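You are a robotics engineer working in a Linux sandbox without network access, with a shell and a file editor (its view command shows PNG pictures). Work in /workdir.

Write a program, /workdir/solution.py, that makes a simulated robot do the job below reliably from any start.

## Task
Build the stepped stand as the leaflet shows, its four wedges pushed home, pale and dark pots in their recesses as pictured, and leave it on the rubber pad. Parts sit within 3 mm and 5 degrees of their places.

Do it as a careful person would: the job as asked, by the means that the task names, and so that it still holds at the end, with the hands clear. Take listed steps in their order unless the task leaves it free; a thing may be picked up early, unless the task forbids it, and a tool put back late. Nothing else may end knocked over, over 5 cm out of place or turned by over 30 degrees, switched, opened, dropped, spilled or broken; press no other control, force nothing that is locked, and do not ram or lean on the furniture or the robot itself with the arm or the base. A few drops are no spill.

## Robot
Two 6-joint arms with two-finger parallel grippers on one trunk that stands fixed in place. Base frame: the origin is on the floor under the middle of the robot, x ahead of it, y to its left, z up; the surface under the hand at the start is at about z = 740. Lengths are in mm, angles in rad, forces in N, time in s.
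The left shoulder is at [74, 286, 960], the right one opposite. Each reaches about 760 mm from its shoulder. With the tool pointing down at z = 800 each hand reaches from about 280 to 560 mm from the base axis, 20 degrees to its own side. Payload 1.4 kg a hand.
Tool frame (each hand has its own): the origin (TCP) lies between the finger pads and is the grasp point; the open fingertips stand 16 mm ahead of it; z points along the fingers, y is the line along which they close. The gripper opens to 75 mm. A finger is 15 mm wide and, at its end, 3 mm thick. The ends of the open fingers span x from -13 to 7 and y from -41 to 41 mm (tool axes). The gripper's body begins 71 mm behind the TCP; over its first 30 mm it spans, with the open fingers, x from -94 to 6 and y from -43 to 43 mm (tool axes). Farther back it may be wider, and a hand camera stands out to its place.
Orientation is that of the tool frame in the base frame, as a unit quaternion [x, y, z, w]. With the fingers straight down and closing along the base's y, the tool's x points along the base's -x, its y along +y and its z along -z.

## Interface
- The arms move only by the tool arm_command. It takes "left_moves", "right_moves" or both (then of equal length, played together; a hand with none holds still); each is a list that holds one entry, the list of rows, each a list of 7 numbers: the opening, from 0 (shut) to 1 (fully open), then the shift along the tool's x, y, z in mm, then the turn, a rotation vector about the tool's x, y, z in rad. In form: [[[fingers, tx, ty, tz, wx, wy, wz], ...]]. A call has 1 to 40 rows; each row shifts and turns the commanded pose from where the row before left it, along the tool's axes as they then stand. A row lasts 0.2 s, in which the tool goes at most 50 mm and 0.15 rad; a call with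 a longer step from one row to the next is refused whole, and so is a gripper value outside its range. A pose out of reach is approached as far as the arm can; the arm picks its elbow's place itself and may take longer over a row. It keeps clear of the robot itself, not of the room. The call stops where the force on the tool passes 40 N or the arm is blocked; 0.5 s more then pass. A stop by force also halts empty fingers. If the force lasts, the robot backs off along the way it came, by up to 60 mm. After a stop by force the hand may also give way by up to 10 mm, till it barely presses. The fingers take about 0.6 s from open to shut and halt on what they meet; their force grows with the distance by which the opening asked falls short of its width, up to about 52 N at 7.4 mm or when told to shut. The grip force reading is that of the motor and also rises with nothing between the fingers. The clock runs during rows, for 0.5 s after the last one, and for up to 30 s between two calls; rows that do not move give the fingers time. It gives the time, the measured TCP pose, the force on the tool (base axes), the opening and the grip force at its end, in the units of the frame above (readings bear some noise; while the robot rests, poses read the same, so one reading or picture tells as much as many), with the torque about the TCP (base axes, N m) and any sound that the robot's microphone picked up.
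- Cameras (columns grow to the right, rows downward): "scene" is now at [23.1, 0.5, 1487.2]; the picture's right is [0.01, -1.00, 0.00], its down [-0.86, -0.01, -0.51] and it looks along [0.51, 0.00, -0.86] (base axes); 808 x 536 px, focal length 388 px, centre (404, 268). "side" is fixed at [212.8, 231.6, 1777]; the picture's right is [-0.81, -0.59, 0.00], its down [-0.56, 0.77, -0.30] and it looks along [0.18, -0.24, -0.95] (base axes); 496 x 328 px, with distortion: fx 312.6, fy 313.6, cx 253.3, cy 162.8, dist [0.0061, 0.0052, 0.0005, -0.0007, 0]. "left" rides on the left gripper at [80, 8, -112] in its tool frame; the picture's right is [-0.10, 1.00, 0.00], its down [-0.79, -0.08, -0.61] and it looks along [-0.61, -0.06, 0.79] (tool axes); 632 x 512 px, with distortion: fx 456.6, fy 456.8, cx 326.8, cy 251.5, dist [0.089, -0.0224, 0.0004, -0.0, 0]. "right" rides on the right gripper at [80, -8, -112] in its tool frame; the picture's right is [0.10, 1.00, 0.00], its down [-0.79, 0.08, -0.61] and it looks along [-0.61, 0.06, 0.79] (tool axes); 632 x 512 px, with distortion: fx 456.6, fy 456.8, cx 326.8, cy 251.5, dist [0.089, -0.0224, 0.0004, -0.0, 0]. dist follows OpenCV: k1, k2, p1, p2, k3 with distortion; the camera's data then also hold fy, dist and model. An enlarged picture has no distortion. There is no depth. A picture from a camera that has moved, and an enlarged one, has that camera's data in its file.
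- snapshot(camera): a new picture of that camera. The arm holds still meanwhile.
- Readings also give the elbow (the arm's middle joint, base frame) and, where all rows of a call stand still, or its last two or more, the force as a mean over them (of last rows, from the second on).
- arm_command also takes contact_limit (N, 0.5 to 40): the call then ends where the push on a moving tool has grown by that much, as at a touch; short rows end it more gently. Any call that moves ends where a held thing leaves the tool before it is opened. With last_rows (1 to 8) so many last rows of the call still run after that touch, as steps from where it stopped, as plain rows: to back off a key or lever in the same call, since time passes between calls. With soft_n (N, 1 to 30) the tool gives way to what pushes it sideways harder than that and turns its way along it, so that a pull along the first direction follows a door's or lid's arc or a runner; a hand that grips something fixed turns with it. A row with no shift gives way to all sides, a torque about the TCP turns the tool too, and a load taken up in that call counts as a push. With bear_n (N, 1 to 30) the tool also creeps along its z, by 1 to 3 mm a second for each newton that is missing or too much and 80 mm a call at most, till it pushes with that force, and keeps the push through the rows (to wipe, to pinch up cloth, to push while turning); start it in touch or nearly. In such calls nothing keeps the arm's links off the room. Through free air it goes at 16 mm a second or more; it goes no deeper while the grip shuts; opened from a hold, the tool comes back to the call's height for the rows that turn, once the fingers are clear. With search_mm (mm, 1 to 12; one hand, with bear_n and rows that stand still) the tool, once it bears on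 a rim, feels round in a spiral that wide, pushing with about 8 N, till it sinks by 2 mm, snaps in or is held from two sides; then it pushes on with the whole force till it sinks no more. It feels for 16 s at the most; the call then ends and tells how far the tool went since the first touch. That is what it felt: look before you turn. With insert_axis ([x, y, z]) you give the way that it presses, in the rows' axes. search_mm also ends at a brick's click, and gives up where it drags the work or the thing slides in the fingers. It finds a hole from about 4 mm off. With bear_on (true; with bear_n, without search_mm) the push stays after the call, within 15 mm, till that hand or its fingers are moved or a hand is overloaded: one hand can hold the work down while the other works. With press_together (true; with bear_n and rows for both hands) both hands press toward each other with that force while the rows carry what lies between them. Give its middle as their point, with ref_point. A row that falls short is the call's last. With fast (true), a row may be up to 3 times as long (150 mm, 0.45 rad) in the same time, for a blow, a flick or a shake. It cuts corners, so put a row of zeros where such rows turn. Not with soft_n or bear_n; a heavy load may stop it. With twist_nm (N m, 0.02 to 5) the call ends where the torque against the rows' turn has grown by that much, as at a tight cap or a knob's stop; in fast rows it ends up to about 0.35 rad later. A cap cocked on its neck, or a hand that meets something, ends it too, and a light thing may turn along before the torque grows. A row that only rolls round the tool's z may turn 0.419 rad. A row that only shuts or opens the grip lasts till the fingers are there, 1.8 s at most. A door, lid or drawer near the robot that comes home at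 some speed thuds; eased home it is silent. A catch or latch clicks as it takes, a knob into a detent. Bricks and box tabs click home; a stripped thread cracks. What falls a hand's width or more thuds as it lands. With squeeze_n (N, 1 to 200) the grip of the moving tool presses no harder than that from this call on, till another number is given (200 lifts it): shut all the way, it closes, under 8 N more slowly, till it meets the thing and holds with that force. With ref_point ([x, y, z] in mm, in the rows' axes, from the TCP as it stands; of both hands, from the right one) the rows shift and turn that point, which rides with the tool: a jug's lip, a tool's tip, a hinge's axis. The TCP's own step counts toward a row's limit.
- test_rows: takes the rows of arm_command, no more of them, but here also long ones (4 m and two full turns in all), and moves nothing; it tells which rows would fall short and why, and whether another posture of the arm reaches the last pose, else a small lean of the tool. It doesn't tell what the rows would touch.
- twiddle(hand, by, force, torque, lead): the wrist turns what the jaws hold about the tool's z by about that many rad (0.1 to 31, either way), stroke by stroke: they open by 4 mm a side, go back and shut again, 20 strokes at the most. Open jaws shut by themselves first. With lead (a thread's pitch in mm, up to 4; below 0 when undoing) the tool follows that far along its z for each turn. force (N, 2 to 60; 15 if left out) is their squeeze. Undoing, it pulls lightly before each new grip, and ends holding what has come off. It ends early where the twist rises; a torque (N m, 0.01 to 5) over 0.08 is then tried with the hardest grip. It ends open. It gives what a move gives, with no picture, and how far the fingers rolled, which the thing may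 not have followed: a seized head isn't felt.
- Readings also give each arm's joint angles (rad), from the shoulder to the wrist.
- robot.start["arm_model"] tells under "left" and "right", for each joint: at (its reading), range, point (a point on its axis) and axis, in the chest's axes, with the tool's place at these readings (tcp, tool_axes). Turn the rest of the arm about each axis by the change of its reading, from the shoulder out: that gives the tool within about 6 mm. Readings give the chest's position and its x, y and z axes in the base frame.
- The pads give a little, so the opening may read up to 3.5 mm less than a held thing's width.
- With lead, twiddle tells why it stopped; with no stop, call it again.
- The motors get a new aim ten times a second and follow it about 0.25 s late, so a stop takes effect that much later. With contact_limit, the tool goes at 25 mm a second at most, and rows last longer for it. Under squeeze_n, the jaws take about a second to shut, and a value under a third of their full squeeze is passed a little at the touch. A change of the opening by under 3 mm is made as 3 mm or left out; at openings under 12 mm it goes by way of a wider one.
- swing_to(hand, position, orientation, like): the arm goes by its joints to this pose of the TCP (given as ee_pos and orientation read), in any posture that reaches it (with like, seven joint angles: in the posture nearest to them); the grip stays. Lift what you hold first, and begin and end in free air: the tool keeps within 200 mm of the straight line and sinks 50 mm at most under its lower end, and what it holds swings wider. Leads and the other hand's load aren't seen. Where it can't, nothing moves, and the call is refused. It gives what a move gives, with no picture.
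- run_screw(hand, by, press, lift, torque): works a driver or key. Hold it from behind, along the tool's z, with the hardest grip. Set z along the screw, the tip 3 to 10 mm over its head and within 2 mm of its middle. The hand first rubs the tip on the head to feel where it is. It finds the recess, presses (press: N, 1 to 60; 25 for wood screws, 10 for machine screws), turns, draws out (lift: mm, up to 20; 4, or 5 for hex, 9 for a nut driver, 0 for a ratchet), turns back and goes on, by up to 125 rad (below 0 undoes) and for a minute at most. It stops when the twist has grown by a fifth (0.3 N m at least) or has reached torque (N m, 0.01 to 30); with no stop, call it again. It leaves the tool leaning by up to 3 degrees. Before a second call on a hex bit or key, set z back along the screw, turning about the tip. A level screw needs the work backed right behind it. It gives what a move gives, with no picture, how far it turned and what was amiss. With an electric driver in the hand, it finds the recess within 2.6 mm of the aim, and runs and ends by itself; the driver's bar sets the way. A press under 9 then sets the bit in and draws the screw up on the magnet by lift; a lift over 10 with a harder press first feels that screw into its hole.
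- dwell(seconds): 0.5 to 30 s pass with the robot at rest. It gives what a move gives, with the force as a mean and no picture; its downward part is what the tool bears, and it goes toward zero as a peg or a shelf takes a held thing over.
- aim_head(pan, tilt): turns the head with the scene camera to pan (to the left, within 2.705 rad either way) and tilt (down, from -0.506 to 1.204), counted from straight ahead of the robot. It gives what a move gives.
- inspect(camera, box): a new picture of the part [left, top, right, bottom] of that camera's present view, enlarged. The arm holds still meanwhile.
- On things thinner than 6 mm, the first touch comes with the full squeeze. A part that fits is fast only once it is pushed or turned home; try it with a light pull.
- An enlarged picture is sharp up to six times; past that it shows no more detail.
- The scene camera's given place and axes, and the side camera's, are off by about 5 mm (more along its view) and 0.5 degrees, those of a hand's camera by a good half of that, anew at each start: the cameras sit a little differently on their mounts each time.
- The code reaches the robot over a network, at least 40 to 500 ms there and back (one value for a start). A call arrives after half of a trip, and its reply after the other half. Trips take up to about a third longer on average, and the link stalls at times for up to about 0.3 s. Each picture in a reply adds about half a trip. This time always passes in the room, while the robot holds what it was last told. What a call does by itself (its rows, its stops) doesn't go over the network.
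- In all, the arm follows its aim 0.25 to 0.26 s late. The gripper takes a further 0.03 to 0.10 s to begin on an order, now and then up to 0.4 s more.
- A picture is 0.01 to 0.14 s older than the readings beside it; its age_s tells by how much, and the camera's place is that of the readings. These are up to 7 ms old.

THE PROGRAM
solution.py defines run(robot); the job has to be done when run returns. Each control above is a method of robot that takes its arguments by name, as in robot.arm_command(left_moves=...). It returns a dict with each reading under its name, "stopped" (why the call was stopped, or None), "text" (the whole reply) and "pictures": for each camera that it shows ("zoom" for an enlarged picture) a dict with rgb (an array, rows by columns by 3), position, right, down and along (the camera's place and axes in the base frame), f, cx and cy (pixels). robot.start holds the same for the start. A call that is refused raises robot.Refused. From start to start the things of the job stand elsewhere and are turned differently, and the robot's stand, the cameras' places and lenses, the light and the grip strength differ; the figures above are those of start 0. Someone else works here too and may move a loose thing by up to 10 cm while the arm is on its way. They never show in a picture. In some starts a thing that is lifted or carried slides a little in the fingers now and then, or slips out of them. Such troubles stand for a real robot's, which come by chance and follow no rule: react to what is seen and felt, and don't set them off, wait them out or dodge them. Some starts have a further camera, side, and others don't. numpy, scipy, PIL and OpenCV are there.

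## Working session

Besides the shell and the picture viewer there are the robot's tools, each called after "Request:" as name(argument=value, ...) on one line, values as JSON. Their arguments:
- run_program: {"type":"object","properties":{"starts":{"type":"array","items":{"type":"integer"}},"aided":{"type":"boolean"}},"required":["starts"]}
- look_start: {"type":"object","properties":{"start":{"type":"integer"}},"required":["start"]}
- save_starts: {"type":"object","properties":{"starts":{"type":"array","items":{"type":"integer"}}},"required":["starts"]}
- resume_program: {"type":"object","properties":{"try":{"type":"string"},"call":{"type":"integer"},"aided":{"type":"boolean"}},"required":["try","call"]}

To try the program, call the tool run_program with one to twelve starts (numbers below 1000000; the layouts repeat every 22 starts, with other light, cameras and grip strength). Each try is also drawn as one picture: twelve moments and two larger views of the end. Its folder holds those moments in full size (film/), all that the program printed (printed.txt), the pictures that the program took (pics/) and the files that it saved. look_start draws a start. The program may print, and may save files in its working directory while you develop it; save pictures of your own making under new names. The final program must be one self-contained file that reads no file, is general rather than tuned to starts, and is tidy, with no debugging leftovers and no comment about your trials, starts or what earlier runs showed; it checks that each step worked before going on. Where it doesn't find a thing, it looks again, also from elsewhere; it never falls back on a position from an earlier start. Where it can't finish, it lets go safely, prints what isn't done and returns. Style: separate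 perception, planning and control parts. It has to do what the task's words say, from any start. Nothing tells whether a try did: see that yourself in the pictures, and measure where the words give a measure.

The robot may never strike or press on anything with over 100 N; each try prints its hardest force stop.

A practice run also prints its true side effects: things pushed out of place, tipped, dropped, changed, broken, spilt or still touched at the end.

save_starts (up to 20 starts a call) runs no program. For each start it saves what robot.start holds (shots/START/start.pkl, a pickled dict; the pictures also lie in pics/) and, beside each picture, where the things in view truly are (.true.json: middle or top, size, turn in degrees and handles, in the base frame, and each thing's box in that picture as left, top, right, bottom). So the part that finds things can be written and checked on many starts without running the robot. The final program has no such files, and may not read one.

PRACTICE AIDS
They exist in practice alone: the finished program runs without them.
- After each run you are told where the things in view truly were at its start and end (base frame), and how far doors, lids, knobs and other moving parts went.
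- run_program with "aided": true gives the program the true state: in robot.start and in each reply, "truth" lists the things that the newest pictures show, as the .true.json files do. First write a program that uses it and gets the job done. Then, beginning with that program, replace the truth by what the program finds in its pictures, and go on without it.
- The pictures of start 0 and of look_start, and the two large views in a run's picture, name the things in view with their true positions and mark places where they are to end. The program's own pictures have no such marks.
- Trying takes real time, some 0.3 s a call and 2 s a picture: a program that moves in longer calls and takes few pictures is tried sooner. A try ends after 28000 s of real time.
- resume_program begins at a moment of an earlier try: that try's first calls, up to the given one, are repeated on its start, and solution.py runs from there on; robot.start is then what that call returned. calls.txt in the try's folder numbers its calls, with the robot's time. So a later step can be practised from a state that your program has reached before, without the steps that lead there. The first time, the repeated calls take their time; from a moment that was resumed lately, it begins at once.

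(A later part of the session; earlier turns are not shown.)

```bash
cd /workdir && sed -n 1,420p src/j_job.py
```

```text
# ---------------------------------------------------------------- the job

WORK_AREA = (-175, -450), (420, 460)
SCOOP = 12.0


def board_grasps():
    return [Grasp((x, 0, 88), X, 12, lean, merit=-0.15 * abs(lean - 30) - 0.2 * abs(x - 28), spare=18)
            for x in (18, 28, 38) for lean in range(15, 60, 5)]


def stretcher_grasps():
    return [Grasp((0, y, -4.5), -Y, 32, lean, tip, merit=-0.15 * abs(lean - 30) - 0.1 * abs(y) - 1.5 * abs(tip))
            for y in (0, 15, 30) for lean in range(15, 50, 5) for tip in (0, 3, 6, 9)]


def wedge_grasps():
    """The hand leans to the wedge's -x side and has its camera there."""
    return [Grasp((-0.8, 0, 30), X, 7, lean, merit=-0.1 * abs(lean - 30), spare=12) for lean in range(8, 58, 2)]


def blind_wedge_grasps():
    """The hand stands almost upright, with its camera on the wedge's +x side."""
    return [Grasp((0, 0, 30), -X, 7, lean, merit=-0.3 * abs(lean + 8), spare=12) for lean in range(-20, 0, 2)]


def shelf_grasps():
    return [Grasp((0, y, 1.5), -Y, 58, lean, tip, merit=-0.15 * abs(lean - 30) - 0.12 * abs(y - 5) - 1.5 * abs(tip))
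            for y in (-10, 0, 10, 35) for lean in range(15, 50, 5) for tip in (0, 3, 6)]


def sign_grasps(side):
    return [Grasp((0, side * y, 27), -side * Y, 6, lean, side * tip, spare=16,
                  merit=-0.15 * abs(lean - 30) - 0.05 * abs(y - 20) - 1.5 * abs(tip))
            for y in (0, 20, 40, 60) for lean in range(15, 65, 5) for tip in (0, 3, 6, 9)]


@functools.cache
def pot_grasps():
    """Round the whole pot or, where there is no room for that, by one wall."""
    leans = range(-15, 70, 5)
    return [Grasp((0, 0, 34), X, 46, lean, 0, -0.15 * abs(lean - 25) - 0.4 * (abs(turn) + abs(18 - spare)), spare, 0, turn)
            for lean in leans for turn, spare in ((0, 18), (0, 12), (12, 20), (-12, 20), (22, 24), (-22, 24))] \
        + [Grasp((2, side * 20.6, 39), X, 4, lean, 0, -18 - 0.15 * abs(lean - 20) - 0.3 * abs(turn), 15, side * -6.2, turn)
           for lean in leans for side in (1, -1) for turn in (0, 13, -13, 25, -25)]


def lying(shape):
    """The pose of a pot or a wedge that lies on its side on the plane z = 0, with its top towards +x."""
    R = rot(Y * math.radians(83.8)) if shape is POT else rot(Y * math.pi / 2) @ rot(Z * math.pi / 2)
    return pose(-Z * (shape.solids @ R[2]).min(), R)


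@functools.cache
def fallen_grasps(shape):
    """Across a pot or a wedge that lies on its side, the fingers slanting towards its foot by as much as need be; or
    along the wedge."""
    frame, slants = inv(lying(shape)), range(-48, 75, 6)
    if shape is POT:
        return [Grasp((37, 0, 14), sense * X, 46, -sense * slant, 0, -0.1 * abs(slant - 45) - 0.4 * abs(turn), 16, 0, turn, frame)
                for sense in (1, -1) for slant in slants for turn in (0, 14, -14, 26, -26)]
    return [Grasp((29, 0, 1.2), sense * X, 18, -sense * slant, 0, -0.1 * abs(slant - 45) - 0.4 * abs(turn), 13, 0, turn, frame)
            for sense in (1, -1) for slant in slants for turn in (0, 18, -18)] \
        + [Grasp((20, 0, 1.2), sense * Y, 40, lean, merit=-10, spare=12, frame=frame) for sense in (1, -1) for lean in range(-12, 50, 6)]


def rim_grasps():
    """The far rim of a shelf's recess."""
    return [Grasp((24.5, y, RECESS_Z + 0.7), -Y, 9, lean, merit=-0.2 * lean, spare=11)
            for y in (RECESS_Y, -RECESS_Y) for lean in range(5, 40, 5)]


def rakes(shape):
    """The open fingertips behind a flat part, just over the table."""
    height = shape.high[2] - shape.low[2]
    return [Grasp((shape.high[0] + 10 + height * math.tan(math.radians(lean)), 0, shape.low[2] + 3), X, 60, lean,
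                  merit=-0.2 * lean) for lean in range(20, 70, 5)]


def in_mortise(x, depth, up, droop):
    """A stretcher's pose in the first board's frame: so deep in a mortise, so far over its floor, its far end drooping."""
    return pose((x, 6, MORTISE_Z - 7 + up), rot(X * -math.radians(droop))) @ pose((0, TENON_END - depth, 6))


def standing(T):
    """The nearest pose that is upright on the pad."""
    return pose((*T[:2, 3], PAD_Z), rot(Z * yaw_of(T)))


def above(spot):
    """The poses of a part on its way down to a spot."""
    return [shifted(spot, Z * up) for up in (2, 25)]


def resting_poses(shape):
    """How a part may rest on the table, and the turns about the vertical that tell those poses apart."""
    upright, half = pose(Z * (TABLE_Z - shape.low[2])), 180 // len(shape.symmetries)
    if shape in (POT, WEDGE):
        return [(upright, range(-half, half, 5)), (shifted(lying(shape), Z * TABLE_Z), range(-180, 180, 5))]
    return [(upright, range(-half, half, 2))]


class Job:
    def __init__(self, robot):
        self.rig, self.world = Rig(robot), World()
        self.eyes = Eyes(self.rig, self.world)
        self.hands = Hands(self.rig, self.world, self.eyes)
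        self.left, self.right = self.rig.arms
        self.used, self.boards, self.frame, self.pale, self.stand = [], [], [], [], None

    # -- finding things

    def outlooks(self, low, high):
        """Views of a rectangle of the table: the scene camera's, then, while a free hand goes from place to place over
        it, the scene camera's again and that hand's."""
        hands, eyes = self.hands, self.eyes
        yield eyes.tiles(low, high)
        for y, x in itertools.product(*(np.linspace(a, b, 2 * math.ceil((b - a) / 330) + 1)[1::2]
                                        for a, b in zip(low[::-1], high[::-1]))):
            arm = self.left if y > 0 else self.right
            poses = [hand_pose((np.clip(x - back, 240, 440), y, 1010), X, lean) for back, lean in ((60, -15), (140, 0), (220, 10))]
            poses = [T for T in poses if not arm.held and hands.planner(arm).ease([T])]
            if poses:
                hands.travel(arm, poses[0])
                yield eyes.tiles(low, high)
                if eyes.look(arm):
                    yield [eyes.hand_view(arm)]

    def seek(self, low, high, search):
        """Searches a rectangle from more and more places until the search, given the views, tells of success."""
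        found = any(search(views) for views in self.outlooks(low, high))
        self.make_way()
        return found

    def make_way(self):
        for arm in self.rig.arms:
            if not arm.held:
                self.hands.park(arm)

    def around(self, low, high):
        """A rectangle given from the pad's middle."""
        return self.world.pad.T[:2, 3] + low, self.world.pad.T[:2, 3] + high

    def start_up(self):
        """Takes the arms out of sight, finds the pad and sets up the hands' cameras."""
        eyes, world = self.eyes, self.world
        for arm, y in ((self.left, 400), (self.right, -360)):
            above = [shifted(arm.tool.T, Z * up) for up in (50, 25, 0)]
            arm.glide([next((T for T in above if arm.slack(T) > 0.06), above[-1])])
            arm.swing(hand_pose((300, y, 1015), X, 15))
        for y in (-50, 60, -160):
            eyes.face((380, y))
            pads = eyes.search([eyes.wide], (150, -350), (650, 250), "pad", PAD, pose(Z * PAD_Z), range(-20, 21), least=0.5)
            if pads:
                break
        else:
            raise Trouble("the pad is not to be seen")
        world.set_pad(pads[0].T)
        for arm in self.rig.arms:
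            pictures = []
            arm.glide([hand_pose((400, 330 if arm.sign > 0 else world.pad.T[1, 3] - 300, 1050), X, 62)])
            for opening in (75, 41, 14):
                arm.set_fingers(opening)
                pictures.append((self.rig.picture(arm.side), arm.opening))
            eyes.calibrate_hand(arm, pictures)
            arm.glide([self.hands.rest_pose(arm)])
        eyes.face(world.pad.T[:2, 3])
        eyes.calibrate_head([eyes.wide, eyes.scene_view(corners_of([world.pad]))])

    def survey(self):
        """Finds the kit on the table."""
        eyes, world = self.eyes, self.world
        low, high = self.around(*WORK_AREA)
        near = range(-12, 13, 2)
        kit = (("board", BOARD, 2, pose(Z * 745), near, 0.4), ("shelf", SHELF, 3, *resting_poses(SHELF)[0], 0.65),
               ("stretcher", STRETCHER, 2, *resting_poses(STRETCHER)[0], 0.65), ("pot", POT, 6, *resting_poses(POT)[0], 0.65))

        def search(views):
            first = not world.parts
            for name, shape, count, rest, turns, least in kit:
                world.parts += eyes.search(views, low, high, name, shape, rest, turns, count - len(world.of(shape)), least=least)
            if first:
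                eyes.calibrate_head(views)
            if len(world.of(BOARD)) == 2 and not world.of(RACK):
                self.boards = sorted(world.of(BOARD), key=lambda b: -b.T[1, 3])
                rack = Body("rack", RACK, shifted(between(*(b.T for b in self.boards), 0.5), -5 * Z), doubt=ON_TABLE)
                world.fixtures.append(rack)
                eyes.fit(views, [rack, *self.boards], [rack, *self.boards]).keep()
            if not world.of(SIGN):
                self.find_sign(views)
            if not world.of(LEAFLET):
                world.fixtures += eyes.search(views, *self.around((150, -300), (400, 300)), "leaflet", LEAFLET,
                                              pose(Z * TABLE_Z), range(-20, 21), least=0.4)
            return world.of(SIGN) and all(len(world.of(shape)) == count for _, shape, count, *_ in kit)

        if not self.seek(low, high, search):
            raise Trouble("not all of the kit is to be seen")
        self.stand = Body("stand", None, world.pad.T @ pose((-10, -14, 0)))

    def find_sign(self, views):
        """The sign is as green as the table; its holder's front rib shows where it stands."""
        for rib in self.eyes.search(views, *self.around((130, -250), (340, 250)), "rib", SIGN_RIB, pose(Z * TABLE_Z),
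                                    range(-20, 21, 2), 3, least=0.4):
            holder = Body("sign holder", SIGN_HOLDER, rib.T, doubt=ON_TABLE)
            sign = Body("sign", SIGN, pose(Z * 5), holder, spread((0.4, 6, 0.05), (0.05, 1, 0.3)))
            fit = self.eyes.fit(views, [holder, sign], [holder, sign])
            if self.eyes.confirms(fit, sign, 0.65):
                fit.keep()
                sign.attach(None)
                self.world.fixtures.append(holder)
                self.world.parts.append(sign)
                return

    def warm_up(self):
        """Lets each hand see the table from a few sides, which tells its arm's errors."""
        pad = self.world.pad
        for arm, looks in ((self.left, (((-20, 220, 130), X, 10), ((20, 200, 110), -Y, 25))),
                           (self.right, (((0, -130, 250), X, 15), ((0, -80, 200), X, 30)))):
            for point, front, lean in looks:
                self.hands.travel(arm, hand_pose(pad.at(point), front, lean))
                self.eyes.look(arm)
            if arm is self.left:
                self.hands.park(arm)

    def loose(self, *shapes):
        return [b for shape in shapes for b in self.world.of(shape) if b not in self.used]

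    def review(self, *shapes):
        """Makes sure that loose parts of some kinds have stayed where they were."""
        parts = [b for b in self.loose(*shapes) if not b.parent]
        if parts:
            view = self.eyes.scene_view(corners_of(parts))
            for part in parts:
                if self.eyes.misses(view, part):
                    raise Lost(part)

    def find(self, part):
        """Searches for a part where it was, round there, then all over the table; tells whether it was found."""
        eyes, world = self.eyes, self.world
        part.doubt, part.surprise = resting_doubt(part.T), along(spread((4, 12, 0.1), (0.1, 0.1, 4)), part.T)
        if eyes.check([part], least=0.65):
            return True

        def search(views):
            bodies = [body for rest, turns in resting_poses(part.shape)
                      for body in eyes.search(views, low, high, part.name, part.shape, rest, turns, least=0.7)]
            if bodies:
                body = max(bodies, key=lambda body: eyes.fit(views, [body], [body]).support()[1])
                part.parent, part.local, part.doubt = None, body.T, body.doubt
            return bool(bodies)

        world.parts.remove(part)
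        table, reach = self.around(*WORK_AREA), 130 + part.shape.high.max()
        low, high = np.clip([part.T[:2, 3] - reach, part.T[:2, 3] + reach], *table)
        try:
            if not self.seek(low, high, search):
                low, high = table
                return self.seek(low, high, search)
            return True
        finally:
            world.parts.append(part)

    def attempt(self, step, *arguments):
        """Does a step; after a mishap, finds what went astray or backs off, and does it again."""
        mishap = None
        for _ in range(5):
            try:
                if mishap:
                    self.recover(mishap)
                return step(*arguments)
            except Trouble as trouble:
                self.note("TROUBLE", trouble, *([P6(trouble.part.T), TRUE(trouble.part.name)] if isinstance(trouble, Lost) else []))
                mishap = trouble
        raise mishap

    def recover(self, mishap):
        part = mishap.part if isinstance(mishap, Lost) else None
        for arm in self.rig.arms:
            if part and arm.held is part:
                self.hands.forget(arm)
        if self.world.pad:
            for arm in self.rig.arms:
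                if not (arm.held and arm.held.shape is BOARD):
                    self.hands.withdraw(arm)
            self.make_way()
        if self.frame and self.frame[0].parent is self.stand:
            self.watch()
        if part and not self.find(part):
            raise Lost(part)
        self.note("found", part and P6(part.T))
        for part in self.loose(POT, WEDGE):
            if not part.parent:
                self.stand_up(part)

    # -- getting hold of parts

    def fetch(self, arm, parts, grasps, later, ignore=(), doubt=ON_TABLE):
        """Picks up one of some like parts with a grasp that suits its later poses; where there is no such grasp, first
        moves the part to where there is."""
        hands = self.hands
        if arm.held:
            return arm.held
        part = self.easiest(arm, [part for part in parts if part.parent] or parts, grasps, later, ignore)
        for _ in range(3):
            grasp = part is not self.right.held and hands.choose(arm, part, grasps, later, ignore)
            if grasp:
                hands.take(arm, part, grasp, doubt)
                hands.lift(arm, 25)
                return part
            if part.shape in (STRETCHER, SHELF):
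                self.shift(arm, part, grasps, later)
            else:
                self.pass_on(arm, part, grasps, later, ignore, doubt)
        raise Trouble("the %s can't be taken" % part.name)

    def shift(self, arm, part, grasps, later):
        """Rakes a flat part nearer, or drags a shelf away from the trunk, to where the hand can span it."""
        hands, start = self.hands, part.T if part.T[0, 0] > 0 else part.T @ part.shape.symmetries[1]
        for way in sorted([*range(-200, -10, 10), *range(20, 80, 10)], key=abs):
            goal = start @ pose(X * (way + math.copysign(12, way)))
            part.T = start @ pose(X * way)
            fits = self.room_at(part, goal, 4) and hands.choose(arm, part, grasps, later)
            part.T = start
            means = rakes(part.shape) if way < 0 else rim_grasps() * (part.shape is SHELF)
            grasp = fits and hands.choose(arm, part, means, [shifted(goal, 3 * Z)], turnable=False)
            if grasp:
                return hands.slide(arm, part, grasp, goal, pinch=way > 0)
        raise Trouble("the %s is out of reach" % part.name)

    def room_at(self, part, T, room):
        others = [b for b in self.world.things() + self.world.fences[:1] if b is not part and b.shape is not TABLE]
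        return Obstacles(others).clearance([(part.shape, T, 0)], room) >= room

    def easiest(self, arm, parts, grasps, later, ignore):
        """Of like parts, the one that is best taken next."""
        def rank(part):
            grasp = self.hands.choose(arm, part, grasps, later, ignore)
            if grasp:
                return grasp.merit
            return -60 if self.hands.choose(arm, part, grasps, (), ignore) else -100 - part.T[0, 3]

        return max(parts, key=rank) if len(parts) > 1 else parts[0]

    def free_places(self, part, side=-1):
        """Where there is room on the table at one side of the pad, the nearest place first."""
        places = [self.world.pad.T @ pose((x, side * y, TABLE_Z - PAD_Z))
                  for x in range(-100, 240, 30) for y in range(190, 400, 30)]
        places = [T for T in places if self.room_at(part, T, 22)]
        return sorted(places, key=lambda T: np.linalg.norm(T[:3, 3] - part.T[:3, 3]))

    def spots(self, part, taker):
        """Where a part may be set down for a new grip."""
        if part.shape is not WEDGE:
            return self.free_places(part)
        spots = [self.frame[2 + index].T @ pose((0, y, 6), rot(Z * math.radians(turn)))
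                 for index, y, turn in ((1, 0, 0), (0, 0, 90), (0, 40, -30), (0, 0, 0))]
        return spots[taker is self.right:]

    def choose_at(self, spot, arm, part, *needs):
        """The grasp that a hand would choose if a part were at a spot."""
        holder, start, part.parent, part.local = part.parent, part.local, None, spot
        grasp = self.hands.choose(arm, part, *needs)
        part.parent, part.local = holder, start
        return grasp

    def nearer_arms(self, part):
        return self.rig.arms[::1 if part.T[1, 3] > self.world.pad.T[1, 3] + 60 else -1]

    def pass_on(self, taker, part, grasps, later, ignore, doubt):
        """Sets a part down where a hand can take it the way it is needed."""
        hands = self.hands
        giver = self.right if self.right.held else self.nearer_arms(part)[0]
        self.make_way()
        for spot in self.spots(part, taker):
            second = self.choose_at(spot, taker, part, grasps, later, ignore)
            if second and giver.held:
                first = hands.planner(giver, ignore).ease([hands.tool_for(giver, T) for T in above(spot)])
            else:
                first = second and hands.choose(giver, part, wedge_grasps() if part.shape is WEDGE else grasps,
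                                                above(spot), ignore)
            if first:
                break
        else:
            raise Trouble("the %s can't be brought to its place" % part.name)
        if not giver.held:
            hands.take(giver, part, first, doubt)
            hands.lift(giver, 25)
        hands.set_down(giver, spot)
        hands.park(giver)
        if not self.find(part):
            raise Lost(part)

    def ways_up(self, part):
        """Each hand, grasp and spot for standing a fallen part up; then those for laying it where that can be done."""
        grasps, usual = fallen_grasps(part.shape), pot_grasps() if part.shape is POT else wedge_grasps()
        turns = [pose(R=rot(Z * k * math.pi / 6)) for k in range(12)]

        def stands(start, means, place):
            spots = (place @ turn for turn in turns)
            ways = ((self.choose_at(start, arm, part, means, above(spot)), spot) for spot in spots)
            return next(((grasp, spot) for grasp, spot in ways if grasp and self.choose_at(spot, arm, part, usual)), None)

        for at_once, arm in itertools.product((True, False), self.nearer_arms(part)):
            means = [grasp for grasp in grasps if self.hands.choose(arm, part, [grasp])]
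            tops = [b.T @ pose(Z * b.shape.high[2]) for b in self.world.of(RACK) + self.frame[2:] if part.shape is WEDGE]
            for place in (tops[1:] + self.free_places(part, arm.sign)[::2] + tops[:1]) * bool(means):
                if at_once:
                    way = stands(part.T, means, place)
                    if way:
                        yield arm, self.hands.choose(arm, part, [way[0]], above(way[1])), way[1]
                    continue
                for spot in (place @ turn @ lying(part.shape) for turn in turns[3:10]):
                    grasp = self.hands.choose(arm, part, means, above(spot))
                    if grasp and stands(spot, grasps, place):
                        yield arm, grasp, spot

    def stand_up(self, part):
        for _ in range(3):
```

```bash
cd /workdir && sed -n 420,832p src/j_job.py
```

```text
        for _ in range(3):
            if not fallen(part.T):
                return
            for arm, grasp, spot in itertools.islice(self.ways_up(part), 1):
                self.hands.take(arm, part, grasp, resting_doubt(part.T))
                self.hands.lift(arm, 25)
                self.hands.set_down(arm, spot)
                self.hands.park(arm)
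        raise Trouble("the %s can't be stood up" % part.name)

    # -- the frame

    def stand_board(self, arm, board, T):
        hands = self.hands
        if arm.held is not board:
            self.hold(arm, board, [T], spread((2, 1, 0.1), (2, 0.1, 0.5)))
            hands.lift(arm, 30)
        hands.carry(arm, lambda: shifted(T, Z * 14), lambda: hands.measure(arm, scene=board.at(BOARD.corners)))
        hands.bring(arm, shifted(T, Z * 3))
        arm.load = None
        arm.glide([hands.tool_for(arm, shifted(T, -Z * 3))], 0.1)

    def hold(self, arm, board, later=(), doubt=spread((1, 1, 0.2), (1.5, 0.1, 0.5))):
        """Gets hold of a board where it stands."""
        if arm.held is not board:
            grasp = self.hands.choose(arm, board, board_grasps(), later)
            if not grasp:
                raise Trouble("a board can't be taken")
            self.hands.take(arm, board, grasp, doubt)

    def first_board(self):
        self.stand_board(self.right, self.boards[0], self.stand.T @ pose(-Y * BOARD_Y))

    def stretcher(self, x):
        hands, arm, board = self.hands, self.left, self.boards[0]
        tip = -Y * TENON_END

        def place(depth, up=1.0, droop=3.0):
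            return board.T @ in_mortise(x, depth, up, droop)

        def measure():
            board.doubt, board.surprise = spread(0.3, 0.15), spread(1.5, 0.7)
            hands.measure(arm, [board], corners_of([board, part]))

        self.hold(self.right, board)
        later = [place(-20, 0), place(TENON, 0)]
        self.review(STRETCHER)
        part = self.fetch(arm, self.loose(STRETCHER), stretcher_grasps(), later)
        hands.carry(arm, lambda: place(-20, 4), measure)
        joint = Joint(place, 16, Z, (1.1, 2.4), tip, -board.T[:3, 1], push=(3, 3), enough=2)
        hands.insert(arm, joint, measure)
        for beyond in (3, 7, 12):
            arm.glide([hands.tool_for(arm, place(TENON + beyond, 0.3))], 0.15)
            measure()
            self.note("home", joint.depth(part), arm.force)
            if joint.depth(part) > TENON - 1.5:
                break
        arm.glide([hands.tool_for(arm, place(TENON + 2, 0, DROOP))], 0.15)
        measure()
        self.note("lowered", apply(inv(board.T), part.at(tip)), arm.force)
        hands.let_go(arm)
        self.used.append(part)

    def second_board(self):
        if self.right.held is self.boards[0]:
            self.hands.let_go(self.right)
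        self.hands.park(self.left)
        self.stand_board(self.right, self.boards[1], self.stand.T @ pose(Y * (TENON_END + 15)))
        self.hands.let_go(self.right)
        self.frame = [*self.boards, *sorted(self.world.of(STRETCHER), key=lambda b: b.T[0, 3])]

    def measure_tenons(self, arm, loose=0.15):
        """Finds the stretchers that hang in the first board; loose is how far they may have been raised, in degrees."""
        first, second, *stretchers = self.frame
        first.doubt, first.surprise = hinged(spread((0.3, 0.3, 0.1), (0.3, 0.05, 0.2)), -6 * Y), spread(1.5, 1)
        for part in stretchers:
            part.doubt = hinged(spread((0.2, 0.4, 0.05), (loose, 0.05, 0.2)), -Y * BOARD_Y)
            part.surprise = hinged(spread((0.6, 2, 0.1), (2 * loose, 0.1, 1.2)), -Y * BOARD_Y)
        free = [first, *stretchers] + [second] * (arm.held is second)
        if not self.eyes.look(arm, free, stretchers, corners_of(stretchers + [second])):
            raise Trouble("the stretchers can't be made out")

    def tenon_ends(self):
        return np.array([part.at((0, TENON_END, -6)) for part in self.frame[2:]])

    def raise_tenons(self):
        """Tilts the first board back until the stretchers' free ends are higher than the second board's mortises."""
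        hands, arm, (first, _, *stretchers) = self.hands, self.right, self.frame
        for part, x in zip(stretchers, MORTISE_X):
            part.parent, part.local = first, in_mortise(x, TENON, 0, DROOP)
        upright, tilt = standing(first.T), 5.0
        for _ in range(6):
            T = turned(upright, upright[:3, 0] * math.radians(tilt), apply(upright, -6 * Y))
            arm.glide([hands.tool_for(arm, shifted(T, -4 * Z))], 0.15)
            self.measure_tenons(arm)
            short = PAD_Z + 31 - self.tenon_ends()[:, 2].mean()
            self.note("tilt", tilt, P6(first.T), short, *[P6(p.local) for p in stretchers], TRUE("stretcher"))
            if short < 1.5:
                return
            tilt += min(4.5, short / 3.3)
        raise Trouble("the stretchers' ends don't rise")

    def thread_on(self):
        """The second board leans back, reaches under the tenons' ends with its mortises' lower edges, scoops them up
        and straightens over them."""
        hands, arm, second = self.hands, self.left, self.boards[1]
        edges = np.array([(x, -6, MORTISE_Z - 7) for x in MORTISE_X])
        edge = edges.mean(0)

        def level():
            ends = self.tenon_ends()
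            along = unit((ends[1] - ends[0]) * (1, 1, 0))
            return pose(ends.mean(0), np.array([along, np.cross(Z, along), Z]).T)

        def place(depth, up, lean, frame=None):
            return (level() if frame is None else frame) @ pose((0, -depth, up), rot(X * -math.radians(lean))) @ pose(-edge)

        def depths():
            return -apply(inv(level()), second.at(edges))[:, 1]

        self.hold(self.right, self.boards[0])
        self.hold(arm, second, [self.stand.T @ pose(Y * BOARD_Y), second.T @ pose(Z * 6, rot(X * -math.radians(SCOOP)))])
        self.raise_tenons()
        arm.bear()
        arm.glide([shifted(arm.tool.T, Z * 8)], 0.3)
        for reach in (1.9, 1.9, 1.2, 2.6, 1.9, 1.2, 2.6):
            hands.bring(arm, place(-5, -3.5, SCOOP), edge, 2.0)
            self.measure_tenons(arm)
            for _ in range(5):
                hands.bring(arm, place(reach, -3.5, SCOOP), edge, 0.7)
                self.measure_tenons(arm)
                miss = apply(inv(place(reach, -3.5, SCOOP)), second.at(edge)) - edge
                self.note("reach", depths(), miss)
                if np.abs(depths() - reach).max() < 0.8 and np.abs(miss).max() < 1.6:
                    break
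            frame = level()
            arm.glide([hands.tool_for(arm, place(*stage, frame)) for stage in
                       ((reach, 3.5, SCOOP), (5, 3.5, SCOOP / 2), (10, 2.5, 0), (16, 1.5, -1))], 0.1)
            self.measure_tenons(arm, 0.5)
            self.note("scooped", depths(), arm.force, TRUE("stretcher"), TRUE("board"))
            if depths().min() > 8:
                return
            arm.glide([hands.tool_for(arm, place(-6, 1.5, 0, frame))], 0.15)
            for part, x in zip(self.frame[2:], MORTISE_X):
                part.local = in_mortise(x, TENON, 0, DROOP)
        raise Trouble("the second board does not go onto the tenons")

    def close_frame(self):
        hands, left, right = self.hands, self.left, self.right
        first, second, *stretchers = self.frame
        left.glide([shifted(left.tool.T, -10 * first.T[:3, 1])], 0.15)
        upright = standing(first.T)
        right.glide([hands.tool_for(right, shifted(upright, -4 * Z))], 0.15)
        for part, x in zip(stretchers, MORTISE_X):
            part.local = in_mortise(x, TENON, 0, -0.5)
        for beyond in (3, 7, 11, 15, 19):
            left.glide([hands.tool_for(left, upright @ pose((0, 2 * BOARD_Y - beyond, 1.5)))], 0.15)
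            self.measure_tenons(left, 0.5)
            spans = apply(inv(first.T) @ second.T, [(x, 0, MORTISE_Z) for x in MORTISE_X])[:, 1]
            self.note("spans", beyond, spans, P6(inv(first.T) @ second.T), left.force)
            if beyond > 7 and spans.max() < 2 * BOARD_Y + 0.7:
                break
        if spans.max() > 2 * BOARD_Y + 3:
            raise Trouble("the frame does not close")
        middle = between(first.T, second.T, 0.5)
        hands.let_go(left)
        hands.let_go(right)
        hands.park(left)
        hands.park(right)
        self.stand.T = standing(middle)
        self.watch()

    def slacken(self, amount=0.3):
        """Allows for the stand having been nudged, and for the play of its joints."""
        plays = [spread((1, 1, 0.01), (0.01, 0.01, 0.5))] + [spread((0.3, 1, 0.1), (0.5, 0.02, 0.5))] * 2 \
            + [spread((0.4, 1, 0.1), (0.02, 1, 0.3))] * 2
        for body, play in zip([self.stand, *self.frame], plays):
            body.doubt, body.surprise = amount ** 2 * play, 9 * play
        return [self.stand, *self.frame]

    def watch(self):
        """Measures the frame afresh, beginning from its parts' due places."""
        places = [-Y * BOARD_Y, Y * BOARD_Y] + [(x, 0, MORTISE_Z - 1) for x in MORTISE_X]
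        for part, place in zip(self.frame, places):
            part.parent, part.local = self.stand, pose(place)
        view = self.eyes.scene_view(corners_of(self.frame))
        for amount in (2.0, 0.5):
            fit = self.eyes.fit([view], self.frame, self.slacken(amount))
            fit.keep()
        self.note("watch", P6(self.stand.T), *["%s %.2f" % (P6(part.local), fit.support(part)[1]) for part in self.boards])

    # -- the wedges

    def find_wedges(self):
        eyes, world = self.eyes, self.world
        low, high = self.around((-170, -450), (380, -120))
        self.review(POT)

        def search(views):
            for holder in eyes.search(views, low, high, "wedge holder", WEDGE_HOLDER, pose(Z * TABLE_Z), range(-12, 13, 2)):
                wedges = [Body("wedge", WEDGE, holder.T @ pose((0, y, 5)), doubt=spread((1, 0.5, 0.05), 1))
                          for y in (51, 17, -17, -51)]
                fit = eyes.fit(views, [holder, *wedges], wedges)
                if sum(eyes.confirms(fit, wedge) for wedge in wedges) >= 2:
                    fit.keep()
                    world.fixtures.append(holder)
                    world.parts += wedges
                    return True

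        if not self.seek(low, high, search):
            raise Trouble("the wedges are not to be seen")

    def wedge_joints(self, side, index):
        """The mouth of a slot and the rest of it. A wedge starts close to the board and goes on along the slot's outer
        end, clear of the mortise's floor."""
        stretcher = self.frame[2 + index]

        def path(depth):
            tilt = np.interp(depth, (3, 8, 13, 17), (4.7, 4.0, 4.0, WEDGE_TAPER))
            out = SLOT_END - 6 - max(depth, 0) * math.tan(math.radians(tilt + WEDGE_TAPER)) - np.interp(depth, (3, 8), (2.2, 0))
            R = rot(X * -side * math.radians(tilt)) @ np.array([-side * Y, side * X, Z]).T
            return stretcher.T @ pose((0, side * out, 6 - depth), R)

        across, along = stretcher.T[:3, :2].T
        mouth = Joint(path, 6, across, (0.7, 2.2), push=(10, 10), rock=(3, 0), lee=-side * along, enough=2, tight=True)
        rest = Joint(path, WEDGE_HOME, across, mouth.play, push=(12, 12), aside=side * along, enough=1.8, tight=True)
        return mouth, rest

    def wedge(self, side, index):
        hands, stretcher, arm = self.hands, self.frame[2 + index], self.left if side > 0 else self.right
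        self.make_way()
        self.review(POT)
        self.watch()
        mouth, joint = self.wedge_joints(side, index)

        def hover():
            return shifted(joint.path(-14), 5 * joint.aside)

        def measure():
            hands.measure(arm, self.slacken(), apply(joint.path(0), 2 * WEDGE.corners))

        part = max(self.loose(WEDGE), key=lambda b: (bool(b.parent), b.T[1, 3]))
        started = part.parent is self.stand
        if started:
            part.T = joint.path(joint.depth(part))
            hands.take(arm, part, arm.grasp, spread(0.7, (0.5, 2, 0.5)))
        else:
            face = apply(inv(stretcher.T), self.boards[side > 0].at((MORTISE_X[index], side * 6, MORTISE_Z + 7)))[1]
            home = shifted(joint.path(WEDGE_HOME), max(0, abs(face) - BOARD_Y - 6) * joint.aside)
            self.fetch(arm, [part], blind_wedge_grasps() if (side, index) == (-1, 1) else wedge_grasps(), [hover(), home],
                       self.world.of(WEDGE_HOLDER) + [stretcher], spread((1, 1, 0.1), 1.5))
            hands.carry(arm, hover, measure)
        try:
            if not started:
                hands.insert(arm, mouth, measure)
            hands.drive(arm, joint)
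            measure()
            self.note("driven", joint.depth(part), TRUE(part.name))
            if joint.depth(part) < WEDGE_HOME - 0.3:
                hands.seat(arm, joint, measure, vigour=1.4)
        except Trouble:
            if joint.depth(part) < mouth.entered:    # once the slot holds the wedge, drawing it out would lift the frame
                raise
        self.leave(arm, joint, joint.depth(part), Z * 25 + Y * side * 10)

    # -- shelves, sign and pots

    def bridge(self, x, z, depths, side=0):
        """The pose of a part that lies across the boards, so far under the same point of each. It is true to the board on
        one side, or midway."""
        ends = np.array([board.at((x, 0, z)) - Z * depth for board, depth in zip(self.boards, depths)])
        across = unit(ends[1] - ends[0])
        ahead = unit(np.cross(across, Z))
        spare = (ends[1] - ends[0]) / 2 - BOARD_Y * across
        return pose(ends.mean(0) + side * spare, np.array([ahead, across, np.cross(ahead, across)]).T)

    def end_joints(self, x, z, play, rock=None, enough=1.5):
        """A part goes onto one board and then draws that along till it fits the other, as the two may lean."""
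        across = self.stand.T[:3, 1]
        return (Joint(lambda depth: self.bridge(x, z, (depth - 9, depth), 1), 5.5, across, play, Y * BOARD_Y, push=(0, 0),
                      rock=rock, enough=2),
                Joint(lambda depth: self.bridge(x, z, (depth, max(depth, 5.5)), -1), 10, across, play, -Y * BOARD_Y,
                      rock=rock, enough=enough))

    def leave(self, arm, joint, depth=None, way=Z * HOVER):
        """Lets a part go, at home or at the given depth, and makes sure that it sits in its joint."""
        part = arm.held
        self.hands.let_go(arm, self.stand, way)
        part.T = joint.path(joint.home if depth is None else depth)
        part.doubt, part.surprise = spread(1, 0.7), spread(3, 4)
        seen = self.eyes.look(arm, [part, *self.slacken()[:1]], [], corners_of([part]), [part], 0.25)
        self.note("left", part.name, seen, joint.depth(part), P6(inv(joint.path(joint.home)) @ part.T), TRUE(part.name))
        if not seen and self.eyes.misses(self.eyes.scene_view(corners_of([part])), part, 0.3):
            part.attach(None)
            raise Lost(part)
        if not joint.seats(part):
            raise Trouble("the %s does not sit in its place" % part.name)
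        self.used.append(part)

    def shelf(self, level):
        hands, arm, x, z = self.hands, self.left, STEP_X[level], STEP_Z[level] + 10
        if level == 0:
            self.make_way()
            self.watch()
        self.review(SHELF)
        first, second = self.end_joints(x, z, (0.9, 3.0), rock=(2.8, 0.7))

        def hover():
            return self.bridge(x - 6, z, (-14, -10))

        def measure():
            hands.measure(arm, self.slacken()[:3], corners_of([arm.held]))

        self.fetch(arm, self.loose(SHELF), shelf_grasps(), [hover(), first.path(-5), second.path(10)])
        hands.carry(arm, hover, measure)
        hands.insert(arm, first, measure)
        hands.insert(arm, second, measure)
        self.leave(arm, second)

    def sign(self):
        hands, part = self.hands, self.world.of(SIGN)[0]
        self.make_way()
        self.watch()
        forks = Joint(lambda depth: self.bridge(POST_X, SLOT_Z + 22, (depth, depth)), 16, self.stand.T[:3, 0], (1.5, 4),
                      push=(0, 0), enough=4)
        first, second = self.end_joints(POST_X, SLOT_Z, (1.0, 3), enough=2)

        def measure():
            hands.measure(arm, self.slacken()[:3], corners_of([part]))

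        later = [forks.path(-12), first.path(-5), second.path(NOTCH_DEPTH)]
        left = self.left.held or not self.right.held and hands.choose(self.left, part, sign_grasps(1), later)
        arm = self.left if left else self.right
        self.fetch(arm, [part], sign_grasps(arm.sign), later, doubt=spread((1, 3, 0.1), (0.1, 2, 0.5)))
        hands.carry(arm, lambda: forks.path(-12), measure)
        for joint in (forks, first, second):
            hands.insert(arm, joint, measure)
        self.leave(arm, second)
        hands.park(arm)

    def sort_pots(self):
        self.review(POT)
        pots = self.world.of(POT)
        view = self.eyes.scene_view(corners_of(pots))
        pots.sort(key=lambda part: self.eyes.shade(view, part))
        self.note("shades", *[self.eyes.shade(view, part) for part in pots])
        self.pale = pots[3:]

    def pot(self, level, side):
        hands, arm = self.hands, self.right
        shelf = sorted(self.world.of(SHELF), key=lambda b: b.T[2, 3])[level]
        joint = Joint(lambda depth: shelf.T @ pose((0, side * RECESS_Y, 10 - depth)), 4.5, self.stand.T[:3, 1], (1.6, 2.4),
                      push=(0, 1), rock=(2.5, 2.5), enough=0.8)
        later = [joint.path(-10), joint.path(joint.home)]

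        def measure():
            hands.measure(arm, self.slacken()[:1])

        self.make_way()
        self.review(POT)
        self.fetch(arm, [b for b in self.loose(POT) if (b in self.pale) == (PALE_SIDE[level] == side)], pot_grasps(), later)
        hands.carry(arm, lambda: joint.path(-12) @ pose(-4 * X), measure)
        hands.insert(arm, joint, measure)
        self.leave(arm, joint)

    def inspect(self):
        """Looks the finished stand over."""
        self.make_way()
        self.watch()
        view = self.eyes.scene_view(corners_of(self.frame + self.used))
        amiss = [part.name for part in self.used if self.eyes.misses(view, part, 0.3)]
        if amiss:
            raise Trouble("not to be seen in place: " + ", ".join(amiss))

    def note(self, *values):
        pass

    # -- the whole

    def steps(self):
        """The steps in the leaflet's order, each after the name of what it does."""
        return [("finding the kit", step) for step in (self.start_up, self.survey, self.warm_up)] \
            + [("the first board", self.first_board)] \
            + [("the stretchers", self.stretcher, x) for x in MORTISE_X[::-1]] \
            + [("the second board", step) for step in (self.second_board, self.thread_on, self.close_frame)] \
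            + [("the wedges", self.find_wedges)] \
            + [("the wedges", self.wedge, side, index) for index in (0, 1) for side in (-1, 1)] \
            + [("the shelves", self.shelf, level) for level in range(3)] \
            + [("the sign", self.sign), ("the pots", self.sort_pots)] \
            + [("the pots", self.pot, level, side) for level in range(3) for side in (1, -1)] \
            + [("the last check", self.inspect)]

    def give_up(self, reason, undone):
        print("Stopped: %s. Not done: %s." % (reason, ", ".join(dict.fromkeys(undone))))
        for arm in self.rig.arms:
            with contextlib.suppress(Trouble):
                if arm.held:
                    self.hands.lay_aside(arm)
                if self.world.pad:
                    self.hands.park(arm)

    def run(self, first=0):
        steps = self.steps()
        for self.done, (_, *step) in list(enumerate(steps))[first:]:
            try:
                self.attempt(*step)
            except Trouble as trouble:
                return self.give_up(trouble, [name for name, *_ in steps[self.done:]])
        print("The stand is built.")


def run(robot):
    Job(robot).run()
```

```bash
cd /workdir && cat tools/notes.sh tools/span.sh; tools/span.sh 049_start39 690 760 200 | head -70
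```

```text
#!/bin/bash
# notes.sh RUN [pattern] [width] [from step pattern]: the notes of a run's log (RUN = 037 or 037_start3)
case $1 in *start*) D=/workdir/runs/$1;; *) D=$(ls -d /workdir/runs/$1_start*);; esac
for d in $D; do echo "== $(basename $d)"; sed -n "/${4:-.}/,\$p" $d/log.txt | grep -E "${2:-NOTE|STATE|chose|Error|Trouble|File}" | sed 's/\[[0-9.]*, -[234][0-9.]*, 765.0\] yaw [^;]*;//g; s/NOTE //; s/  */ /g; s/\[ /[/g; s/np.int64//g; s/\.0,/,/g; s/\.0\]/]/g' | cut -c1-${3:-150}; done 2>&1 | head -${N:-70}
#!/bin/bash
# span.sh RUN_startN FROM TO [width] [exclude]: the log between two calls (only the fits that were taken)
awk -v a=$2 -v b=$3 '{split(substr($1,2),n," "); c=n[1]+0} c>=a && c<=b { if ($3=="fit") {f[$4]=$0; if ($0 !~ /\| hand/) print} else if ($3=="took") {if (f[$5] ~ /\| hand/) print f[$5], $4} else print }' /workdir/runs/$1/log.txt | grep -vE "${5:-> (route|choose)}" | sed 's/  */ /g; s/\[ /[/g; s/\[[0-9.]*, -\?[0-9.]*, [0-9.]*\] yaw.*//; s/ [0-9]*s\]/]/; s/ [0-9.]*s / /; s/NOTE //; s/\([0-9]\)\. /\1 /g; s/\([0-9]\)\.\]/\1]/g' | cut -c1-${4:-140} | head -${N:-60}
[690] l 3 at [339 -56 860] miss [0 0.5 1.6] F [0.5 -1 -0.9] o 57.10
[691] l 3 at [339.7 -55.1 861.6] miss [-0.7 -0.3 -0 ] F [2.3 -3 -0.7] o 57.10
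[692] l 8 at [340.1 -55.5 860.6] miss [-1.1 -0.2 -0.5] F [-1.1 0.4 -0.6] o 57.10
[694] fit 355 422/0.79 626/0.82 | hand 331/0.82 d[-0.3 -0.4 -0.2] [0.1 -0 0 ]; shelf 331/0.82 d[0 -0 -0] [-0 -0 0]; stand 573/0.78 d[-0 0 0] [-0 0 0]; board 141/0.87 d[-0 -0.1 0 ] [-0 -0 0] calm
[694] line [0.7 -0.1 0 ] -2.93
[695] l 6 at [338.8 -56.2 859.4] miss [0.2 0.1 -0.9] F [-1.3 -0.1 -1.4] o 57.10
[695] drive 0.00 1.82 [-0.2 -0.1 0 ] [-0.2 0.1 -0 ] [-1.3 -0.1 -1.4]
[696] l 6 at [339 -57.1 856 ] miss [0.1 0.8 -0.8] F [-0.2 0.6 -0.1] o 57.10
[696] drive 0.00 6.85 [-0.3 -0.8 0 ] [0.1 0 0.1] [-0.2 0.6 -0.1]
[697] l 6 at [338.7 -56.7 853.9] miss [0.4 0.3 -1.9] F [0.6 -0.1 -0.2] o 57.10
[697] drive 0.00 9.03 [-0.5 -0.3 0 ] [0.1 0 0.1] [0.6 -0.1 -0.2]
[698] l 6 at [338.7 -56.7 853.9] miss [0.4 0.3 -1.9] F [-0.3 0.5 0.6] o 57.10
[698] drive 0.00 9.03 [-0.5 -0.3 0 ] [0.1 0 0.1] [-0.3 0.5 0.6]
[699] l 5 at [338.5 -56.4 852.5] miss [0.6 -0 -0.3] F [0.7 0.1 1.3] o 57.10
[699] drive 1.50 10.92 [-0.6 0 0 ] [-0.1 0.1 0 ] [0.7 0.1 1.3]
[700] l 4 at [338.6 -57.2 853.2] miss [0.5 0.8 -0.6] F [-0.2 0.7 -0.5] o 57.10
[702] fit 357 448/0.79 613/0.83 | hand 301/0.84 d[0.7 -0.1 -0 ] [0 -0 -0.1]; shelf 301/0.84 d[0 0.1 0 ] [-0.2 -0.1 0 ]; stand 618/0.79 d[0 -0 0] [0 0 -0]; board 145/0.84 d[0 0.1 0 ] [0 0 -0] calm
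[702] driven 9.72 
[702] > leave left 
[702] > let_go left stand 
[703] l 2 at [338.5 -56.2 852.8] miss [-0.2 -0.4 0 ] F [1.9 -0.2 -0.2] o 57.10
[704] l 1 at [338.5 -56.3 852.8] miss [-0.1 -0.3 0 ] F [0.8 -0.2 -0.4] o 72.00
[705] l 7 at [337.4 -56.1 895.9] miss [1.1 -0.2 2 ] F [-0.2 -0.3 -0.7] o 72.00
[707] fit 359 566/0.84 698/0.82 | hand 0/0.00 d[0.2 0.2 -0.2] [0 0.2 0.1]; shelf 281/0.86 d[-0.4 0.2 -0.3] [-0.3 -0.6 -0.1]; stand 980/0.81 d[0 -0 0] [0 -0 0] calm
[707] left shelf True 9.89 [-0.4 0.2 -0.3] [-0.3 -0.6 -0.1] 
[707] > attempt 
[707] STATE shelf 2 step 16
[707] > shelf 
[707] > review 
[708] fit 361 301/0.85 | shelf 301/0.85 d[-0.1 -0.2 -0 ] [-0 -0 0]
[708] > fetch left 
[708] > easiest left 
[708] chose (array([0 , 0 , 1.5]), 'lean 30', 'merit -0.6') 0.0s
[708] > take left shelf 
[708] route [[250.0, 94.0, 876.0], [250.0, 176.0, 822.0], [250.0, 176.0, 803.0]] 0.0s
[709] l 17 at [248.9 175.1 803.2] miss [0.6 0.5 -0.4] F [-0.4 -0.2 0.6] o 72.00
[710] fit 362 458/0.70 | hand 0/0.00 d[0.5 0.5 0.5] [-0.1 -0.3 0.1]; shelf 152/0.45 d[-0.3 -3.8 0 ] [0 -0 -0] calm
[710] TROUBLE the shelf went astray [249.2 169.2 740 ] [-0 -0 -3.1] 
[710] > recover 
[711] l 2 at [249.1 175.1 803.5] miss [-0.1 -0 -0.2] F [-0.4 -0.2 -0.4] o 72.00
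[712] l 3 at [249.1 175.1 803.5] miss [0 0 0] F [-0.4 -0.6 -0.2] o 72.00
[713] r 2 at [291.1 -405.4 1014.4] miss [-0.4 -0.9 0 ] F [-1 -0.4 -0.3] o 18.80
[714] r 3 at [291.1 -405.1 1014.5] miss [-0 -0.3 -0.1] F [-0.5 -0.2 -0.4] o 18.80
[714] route [[249.0, 175.0, 822.0], [300.0, 400.0, 1000.0]] 0.0s
[715] l 24 at [300.1 400.9 1000.6] miss [-0.1 -0.9 -0.6] F [-0.1 0.4 -0.5] o 72.00
[715] > watch
[716] fit 364 492/0.90 | stand 492/0.90 d[0.2 0.2 0 ] [-0 0 0]; board 243/0.86 d[-0.2 0.2 0 ] [-0.1 -0 -0.1]; board 140/0.93 d[-0.2 -0.1 0 ] [-0.1 0 -0.1]; stretcher 26/0.86 d[-0.1 -0.1 0.1] [-0 -0.9 
[716] fit 365 491/0.89 | stand 491/0.89 d[-0 0 0] [-0 0 -0]; board 242/0.84 d[-0 0 0] [-0 -0 -0]; board 140/0.93 d[-0 -0 0] [0 0 -0]; stretcher 26/0.86 d[0 -0 0] [-0 -0.1 -0 ]
[716] watch [352.5 -74.5 744 ] [-0 -0 2.3] [-0.2 -85.8 0 ] [-0.1 -0 -0.1] 0.84 [-0.2 85.9 0 ] [-0.1 0 -0.1] 0.93
[716] > find shelf
[717] fit 366 300/0.85 | shelf 300/0.85 d[-0.1 -0.2 -0 ] [-0 -0 0]
[717] fit 367 297/0.87 | shelf 297/0.87 d[-0.1 -0.1 -0 ] [-0.2 -0.1 -0 ]
[717] found [249.1 169 740 ] [-0 -0 -3.1]
[717] > stand_up pot
[717] > stand_up pot
[717] > stand_up pot
[717] > stand_up pot
[717] > stand_up pot
[717] > stand_up pot
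[717] > shelf 
```

```bash
cd /workdir && cat src/f_eyes.py
```

```text
# ---------------------------------------------------------------- perception: the room as the cameras show it

class Trouble(Exception):
    """A step did not work out."""


ON_TABLE = spread((2.5, 2.5, 0.02), (0.02, 0.02, 2.0))
FIXED = spread(0.05, 0.01)


def fallen(T):
    return T[2, 2] < 0.7


def resting_doubt(T):
    """How well the pose of a part that rests on the table is known at first sight."""
    return along(spread((2.5, 2.5, 0.7), (1, 1, 3)), T) if fallen(T) else ON_TABLE


def camera_pose(picture):
    u, _, vt = np.linalg.svd(np.array([picture["right"], picture["down"], picture["along"]], float).T)
    return pose(picture["position"], u @ vt)


def corners_of(bodies):
    return np.vstack([b.at(b.shape.corners) for b in bodies])


class World:
    """The bodies that have been seen, and the fences round what is only to be kept clear of."""

    def __init__(self):
        self.fixtures, self.parts, self.fences = [], [], []
        self.pad = None
        self.trunk = Body("trunk", Shape([block((-80, 150), (-405, 405), (600, 893))]), np.eye(4))

    def things(self):
        return self.fixtures + self.parts

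    def of(self, shape):
        return [b for b in self.things() if b.shape is shape]

    def rise(self, point):
        """How far over the table a part rests whose middle is at a point."""
        return (PAD_Z - TABLE_Z) * bool(self.pad and (np.abs(apply(inv(self.pad.T), point)) < PAD.high)[:2].all())

    def set_pad(self, T):
        self.pad = Body("pad", PAD, T, doubt=FIXED)
        self.fixtures = [self.pad, Body("table", TABLE, np.eye(4), self.pad)]
        self.fences = [Body("fence", Shape([solid]), np.eye(4), self.pad) for solid in (
            block((-400, 520), (-480, -443), (-40, 700)), block((510, 550), (-450, 700), (-40, 700)),
            block((-170, 520), (395, 560), (-40, 40)), block((-170, 520), (550, 700), (-40, 220)))]
        self.fences.append(self.trunk)


class Eyes:
    """Takes pictures, finds the parts in them and keeps their poses up to date."""

    def __init__(self, rig, world):
        self.rig, self.world = rig, world
        self.head = self.wide = None
        self.absent = []

    def face(self, point):
        """Turns the head to a place on the table."""
        self.rig.call("aim_head", pan=math.atan2(point[1], point[0]), tilt=1.04)
        picture = self.rig.picture("scene")
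        self.head = Body("head", None, camera_pose(picture), doubt=spread((5, 5, 8), 0.5))
        self.wide = View(picture, self.head)

    def scene_view(self, points):
        """The scene camera's picture, enlarged round some points."""
        pixels = self.wide.project(points)[0]
        low, high = pixels.min(0) - 4, pixels.max(0) + 4
        half = max(((high - low) / self.wide.size).max(), 1 / 6) * self.wide.size / 2
        half = np.minimum(half, self.wide.size / 2)
        middle = np.clip((low + high) / 2, half, self.wide.size - half)
        return View(self.rig.picture("scene", [int(v) for v in (*(middle - half), *(middle + half))]), self.head)

    def hand_view(self, arm):
        return View(self.rig.picture(arm.side), arm.camera)

    def tiles(self, low, high):
        """Enlarged views that cover a rectangle of the table."""
        xs, ys = (np.linspace(a, b, 1 + math.ceil((b - a) / size)) for a, b, size in zip(low, high, (300, 400)))
        return [self.scene_view(block(x, y, (TABLE_Z, TABLE_Z + 60))) for x in zip(xs, xs[1:]) for y in zip(ys, ys[1:])]

    def fit(self, views, seen, free):
        room = self.world.things() + [b for b in seen if b not in self.world.things() and b.shape.tint != DARK]
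        fingers = [f for arm in self.rig.arms for f in arm.fingers]
        screens = [b for arm in self.rig.arms for b in arm.links + [arm.tool]] + [self.world.trunk]
        return Fit(views, seen, free, room + fingers, screens).solve()

    def wary_fit(self, views, seen, free):
        """A fit that takes the bodies to be undisturbed, but for those that the pictures show clearly better elsewhere
        and, with them, the first."""
        doubts = [b.doubt for b in free]

        def trial(disturbed):
            for body, doubt, share in zip(free, doubts, disturbed):
                body.doubt = doubt + max(0.005, share) * body.surprise
            fit = self.fit(views, seen, free)
            fit.undo()
            for body, doubt in zip(free, doubts):
                body.doubt = doubt
            return fit

        best, wide = trial([0] * len(free)), trial([1] * len(free))
        before, after = (np.array([fit.support(body) for body in (None, *free)]) for fit in (best, wide))
        gains = (after - before)[:, 1] * (np.minimum(before, after)[:, 0] >= 10)
        if gains.max() > 0.12 and gains.sum() > 0.1:
            disturbed = [True, *(gains[2:] > 0.05)]
            best = wide if all(disturbed) else trial(disturbed)
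        best.redo()
        return best

    @staticmethod
    def confirms(fit, body, least=0.5, points=12):
        count, strength = fit.support(body)
        return count >= points and strength >= least

    @staticmethod
    def refutes(fit, body, faintest, points=40):
        count, strength = fit.support(body)
        return count >= points and strength < faintest

    def search(self, views, low, high, name, shape, rest, turns, count=1, least=0.65):
        """Up to so many new bodies of one shape in a rectangle of the table."""
        found, failures, others = [], 0, self.world.things() if shape in (*LOOSE, WEDGE) else self.world.parts
        if count <= 0:
            return found
        apart = max(15, 0.6 * np.ptp(apply(rest, shape.corners), axis=0)[:2].min())
        for score, T in Overhead(views, low, high).candidates(shape, rest, np.radians(turns), count + 14, apart):
            body = Body(name, shape, shifted(T, Z * self.world.rise(apply(T, shape.middle))), doubt=resting_doubt(T))
            if len(found) == count or score < 0.25 or failures > 4:
                break
            if any(overlap(body, other) > 5 for other in others + found):
                continue
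            fit = self.fit(views, [body], [body])
            if self.confirms(fit, body, least, 25):
                fit.keep()
                found.append(body)
            else:
                failures += 1
        return found

    def calibrate_head(self, views):
        """Sets the scene camera's pose by the pad and the parts that lie or stand about it."""
        parts = self.world.parts
        for _ in range(2):
            self.head.doubt = spread((5, 5, 8), 0.5)
            for part in parts:
                part.doubt = ON_TABLE
            self.fit(views, [self.world.pad] + parts, [self.head] + parts).keep()

    def calibrate_hand(self, arm, pictures):
        """Sets a hand camera's pose by its own fingers, seen at several openings."""
        camera = Body("camera", None, arm.camera.local, doubt=arm.camera.doubt)
        for picture, opening in pictures:
            fingers = [Body("finger", shape, T) for shape, T in finger_poses(opening)]
            fit = Fit([View(picture, camera)], fingers, [camera], fingers).solve()
            if fit.support()[1] < 0.5:
                fit.undo()
            else:
                fit.keep()
                camera.doubt = 2 * camera.doubt
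        arm.camera.local = camera.local

    def look(self, arm, free=(), need=None, scene=None, expect=(), faintest=0.45):
        """Measures the hand and some bodies against all that the hand's camera sees, and the scene camera round the
        given points. Gives the fit if the bodies needed were seen and the expected ones not missed; if not, nothing is
        changed."""
        views = [self.hand_view(arm)] + ([] if scene is None else [self.scene_view(scene)])
        near = [b for b in self.world.things() if b.shape is not TABLE and b.shape is not LEAFLET
                and np.linalg.norm(b.at(b.shape.middle) - arm.tool.at(50 * Z)) < 310]
        arm.tool.doubt = arm.calibration.tool_doubt()
        fit = self.wary_fit(views, near, [arm.tool, *free])
        count, strength = fit.support(view=views[0])
        good = count >= 25 and strength >= min(0.5, faintest + 0.1) and not any(self.refutes(fit, b, faintest) for b in expect) \
            and all(self.confirms(fit, b) for b in (free if need is None else need))
        self.absent = [b for b in near if b.shape in LOOSE and not b.parent and self.refutes(fit, b, 0.2)]
        if good:
            fit.keep()
            seen = arm.tool.T
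            arm.calibration.learn(seen, arm.tool.doubt)
        else:
            fit.undo()
        arm.refresh()
        return fit if good else None

    def check(self, bodies, least=0.5):
        """Measures some bodies with the scene camera alone; tells whether they were there."""
        fit = self.wary_fit([self.scene_view(corners_of(bodies))], bodies, bodies)
        good = all(self.confirms(fit, b, least, 25) for b in bodies)
        if good:
            fit.keep()
        else:
            fit.undo()
        return good

    def misses(self, view, body, faintest=0.5):
        """Whether a view has a clear sight of a body's place and doesn't show it there."""
        doubt, body.doubt = body.doubt, 0.5 * resting_doubt(body.T)
        fit = self.fit([view], [body], [body])
        fit.undo()
        body.doubt = doubt
        return self.refutes(fit, body, faintest, 25)

    def shade(self, view, body):
        """How light a body looks in a view."""
        inside = np.random.default_rng(0).uniform(0.8 * body.shape.low, 0.8 * body.shape.high, (300, 3))
        points, room = body.at(inside), self.world.things() + [b for arm in self.rig.arms for b in arm.bodies()]
        points = points[first_hits(view.camera.T[:3, 3], points, room)[1] == room.index(body)]
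        return float(np.median(view.sample(view.tones, view.project(points)[0][None]).mean(-1)))
```

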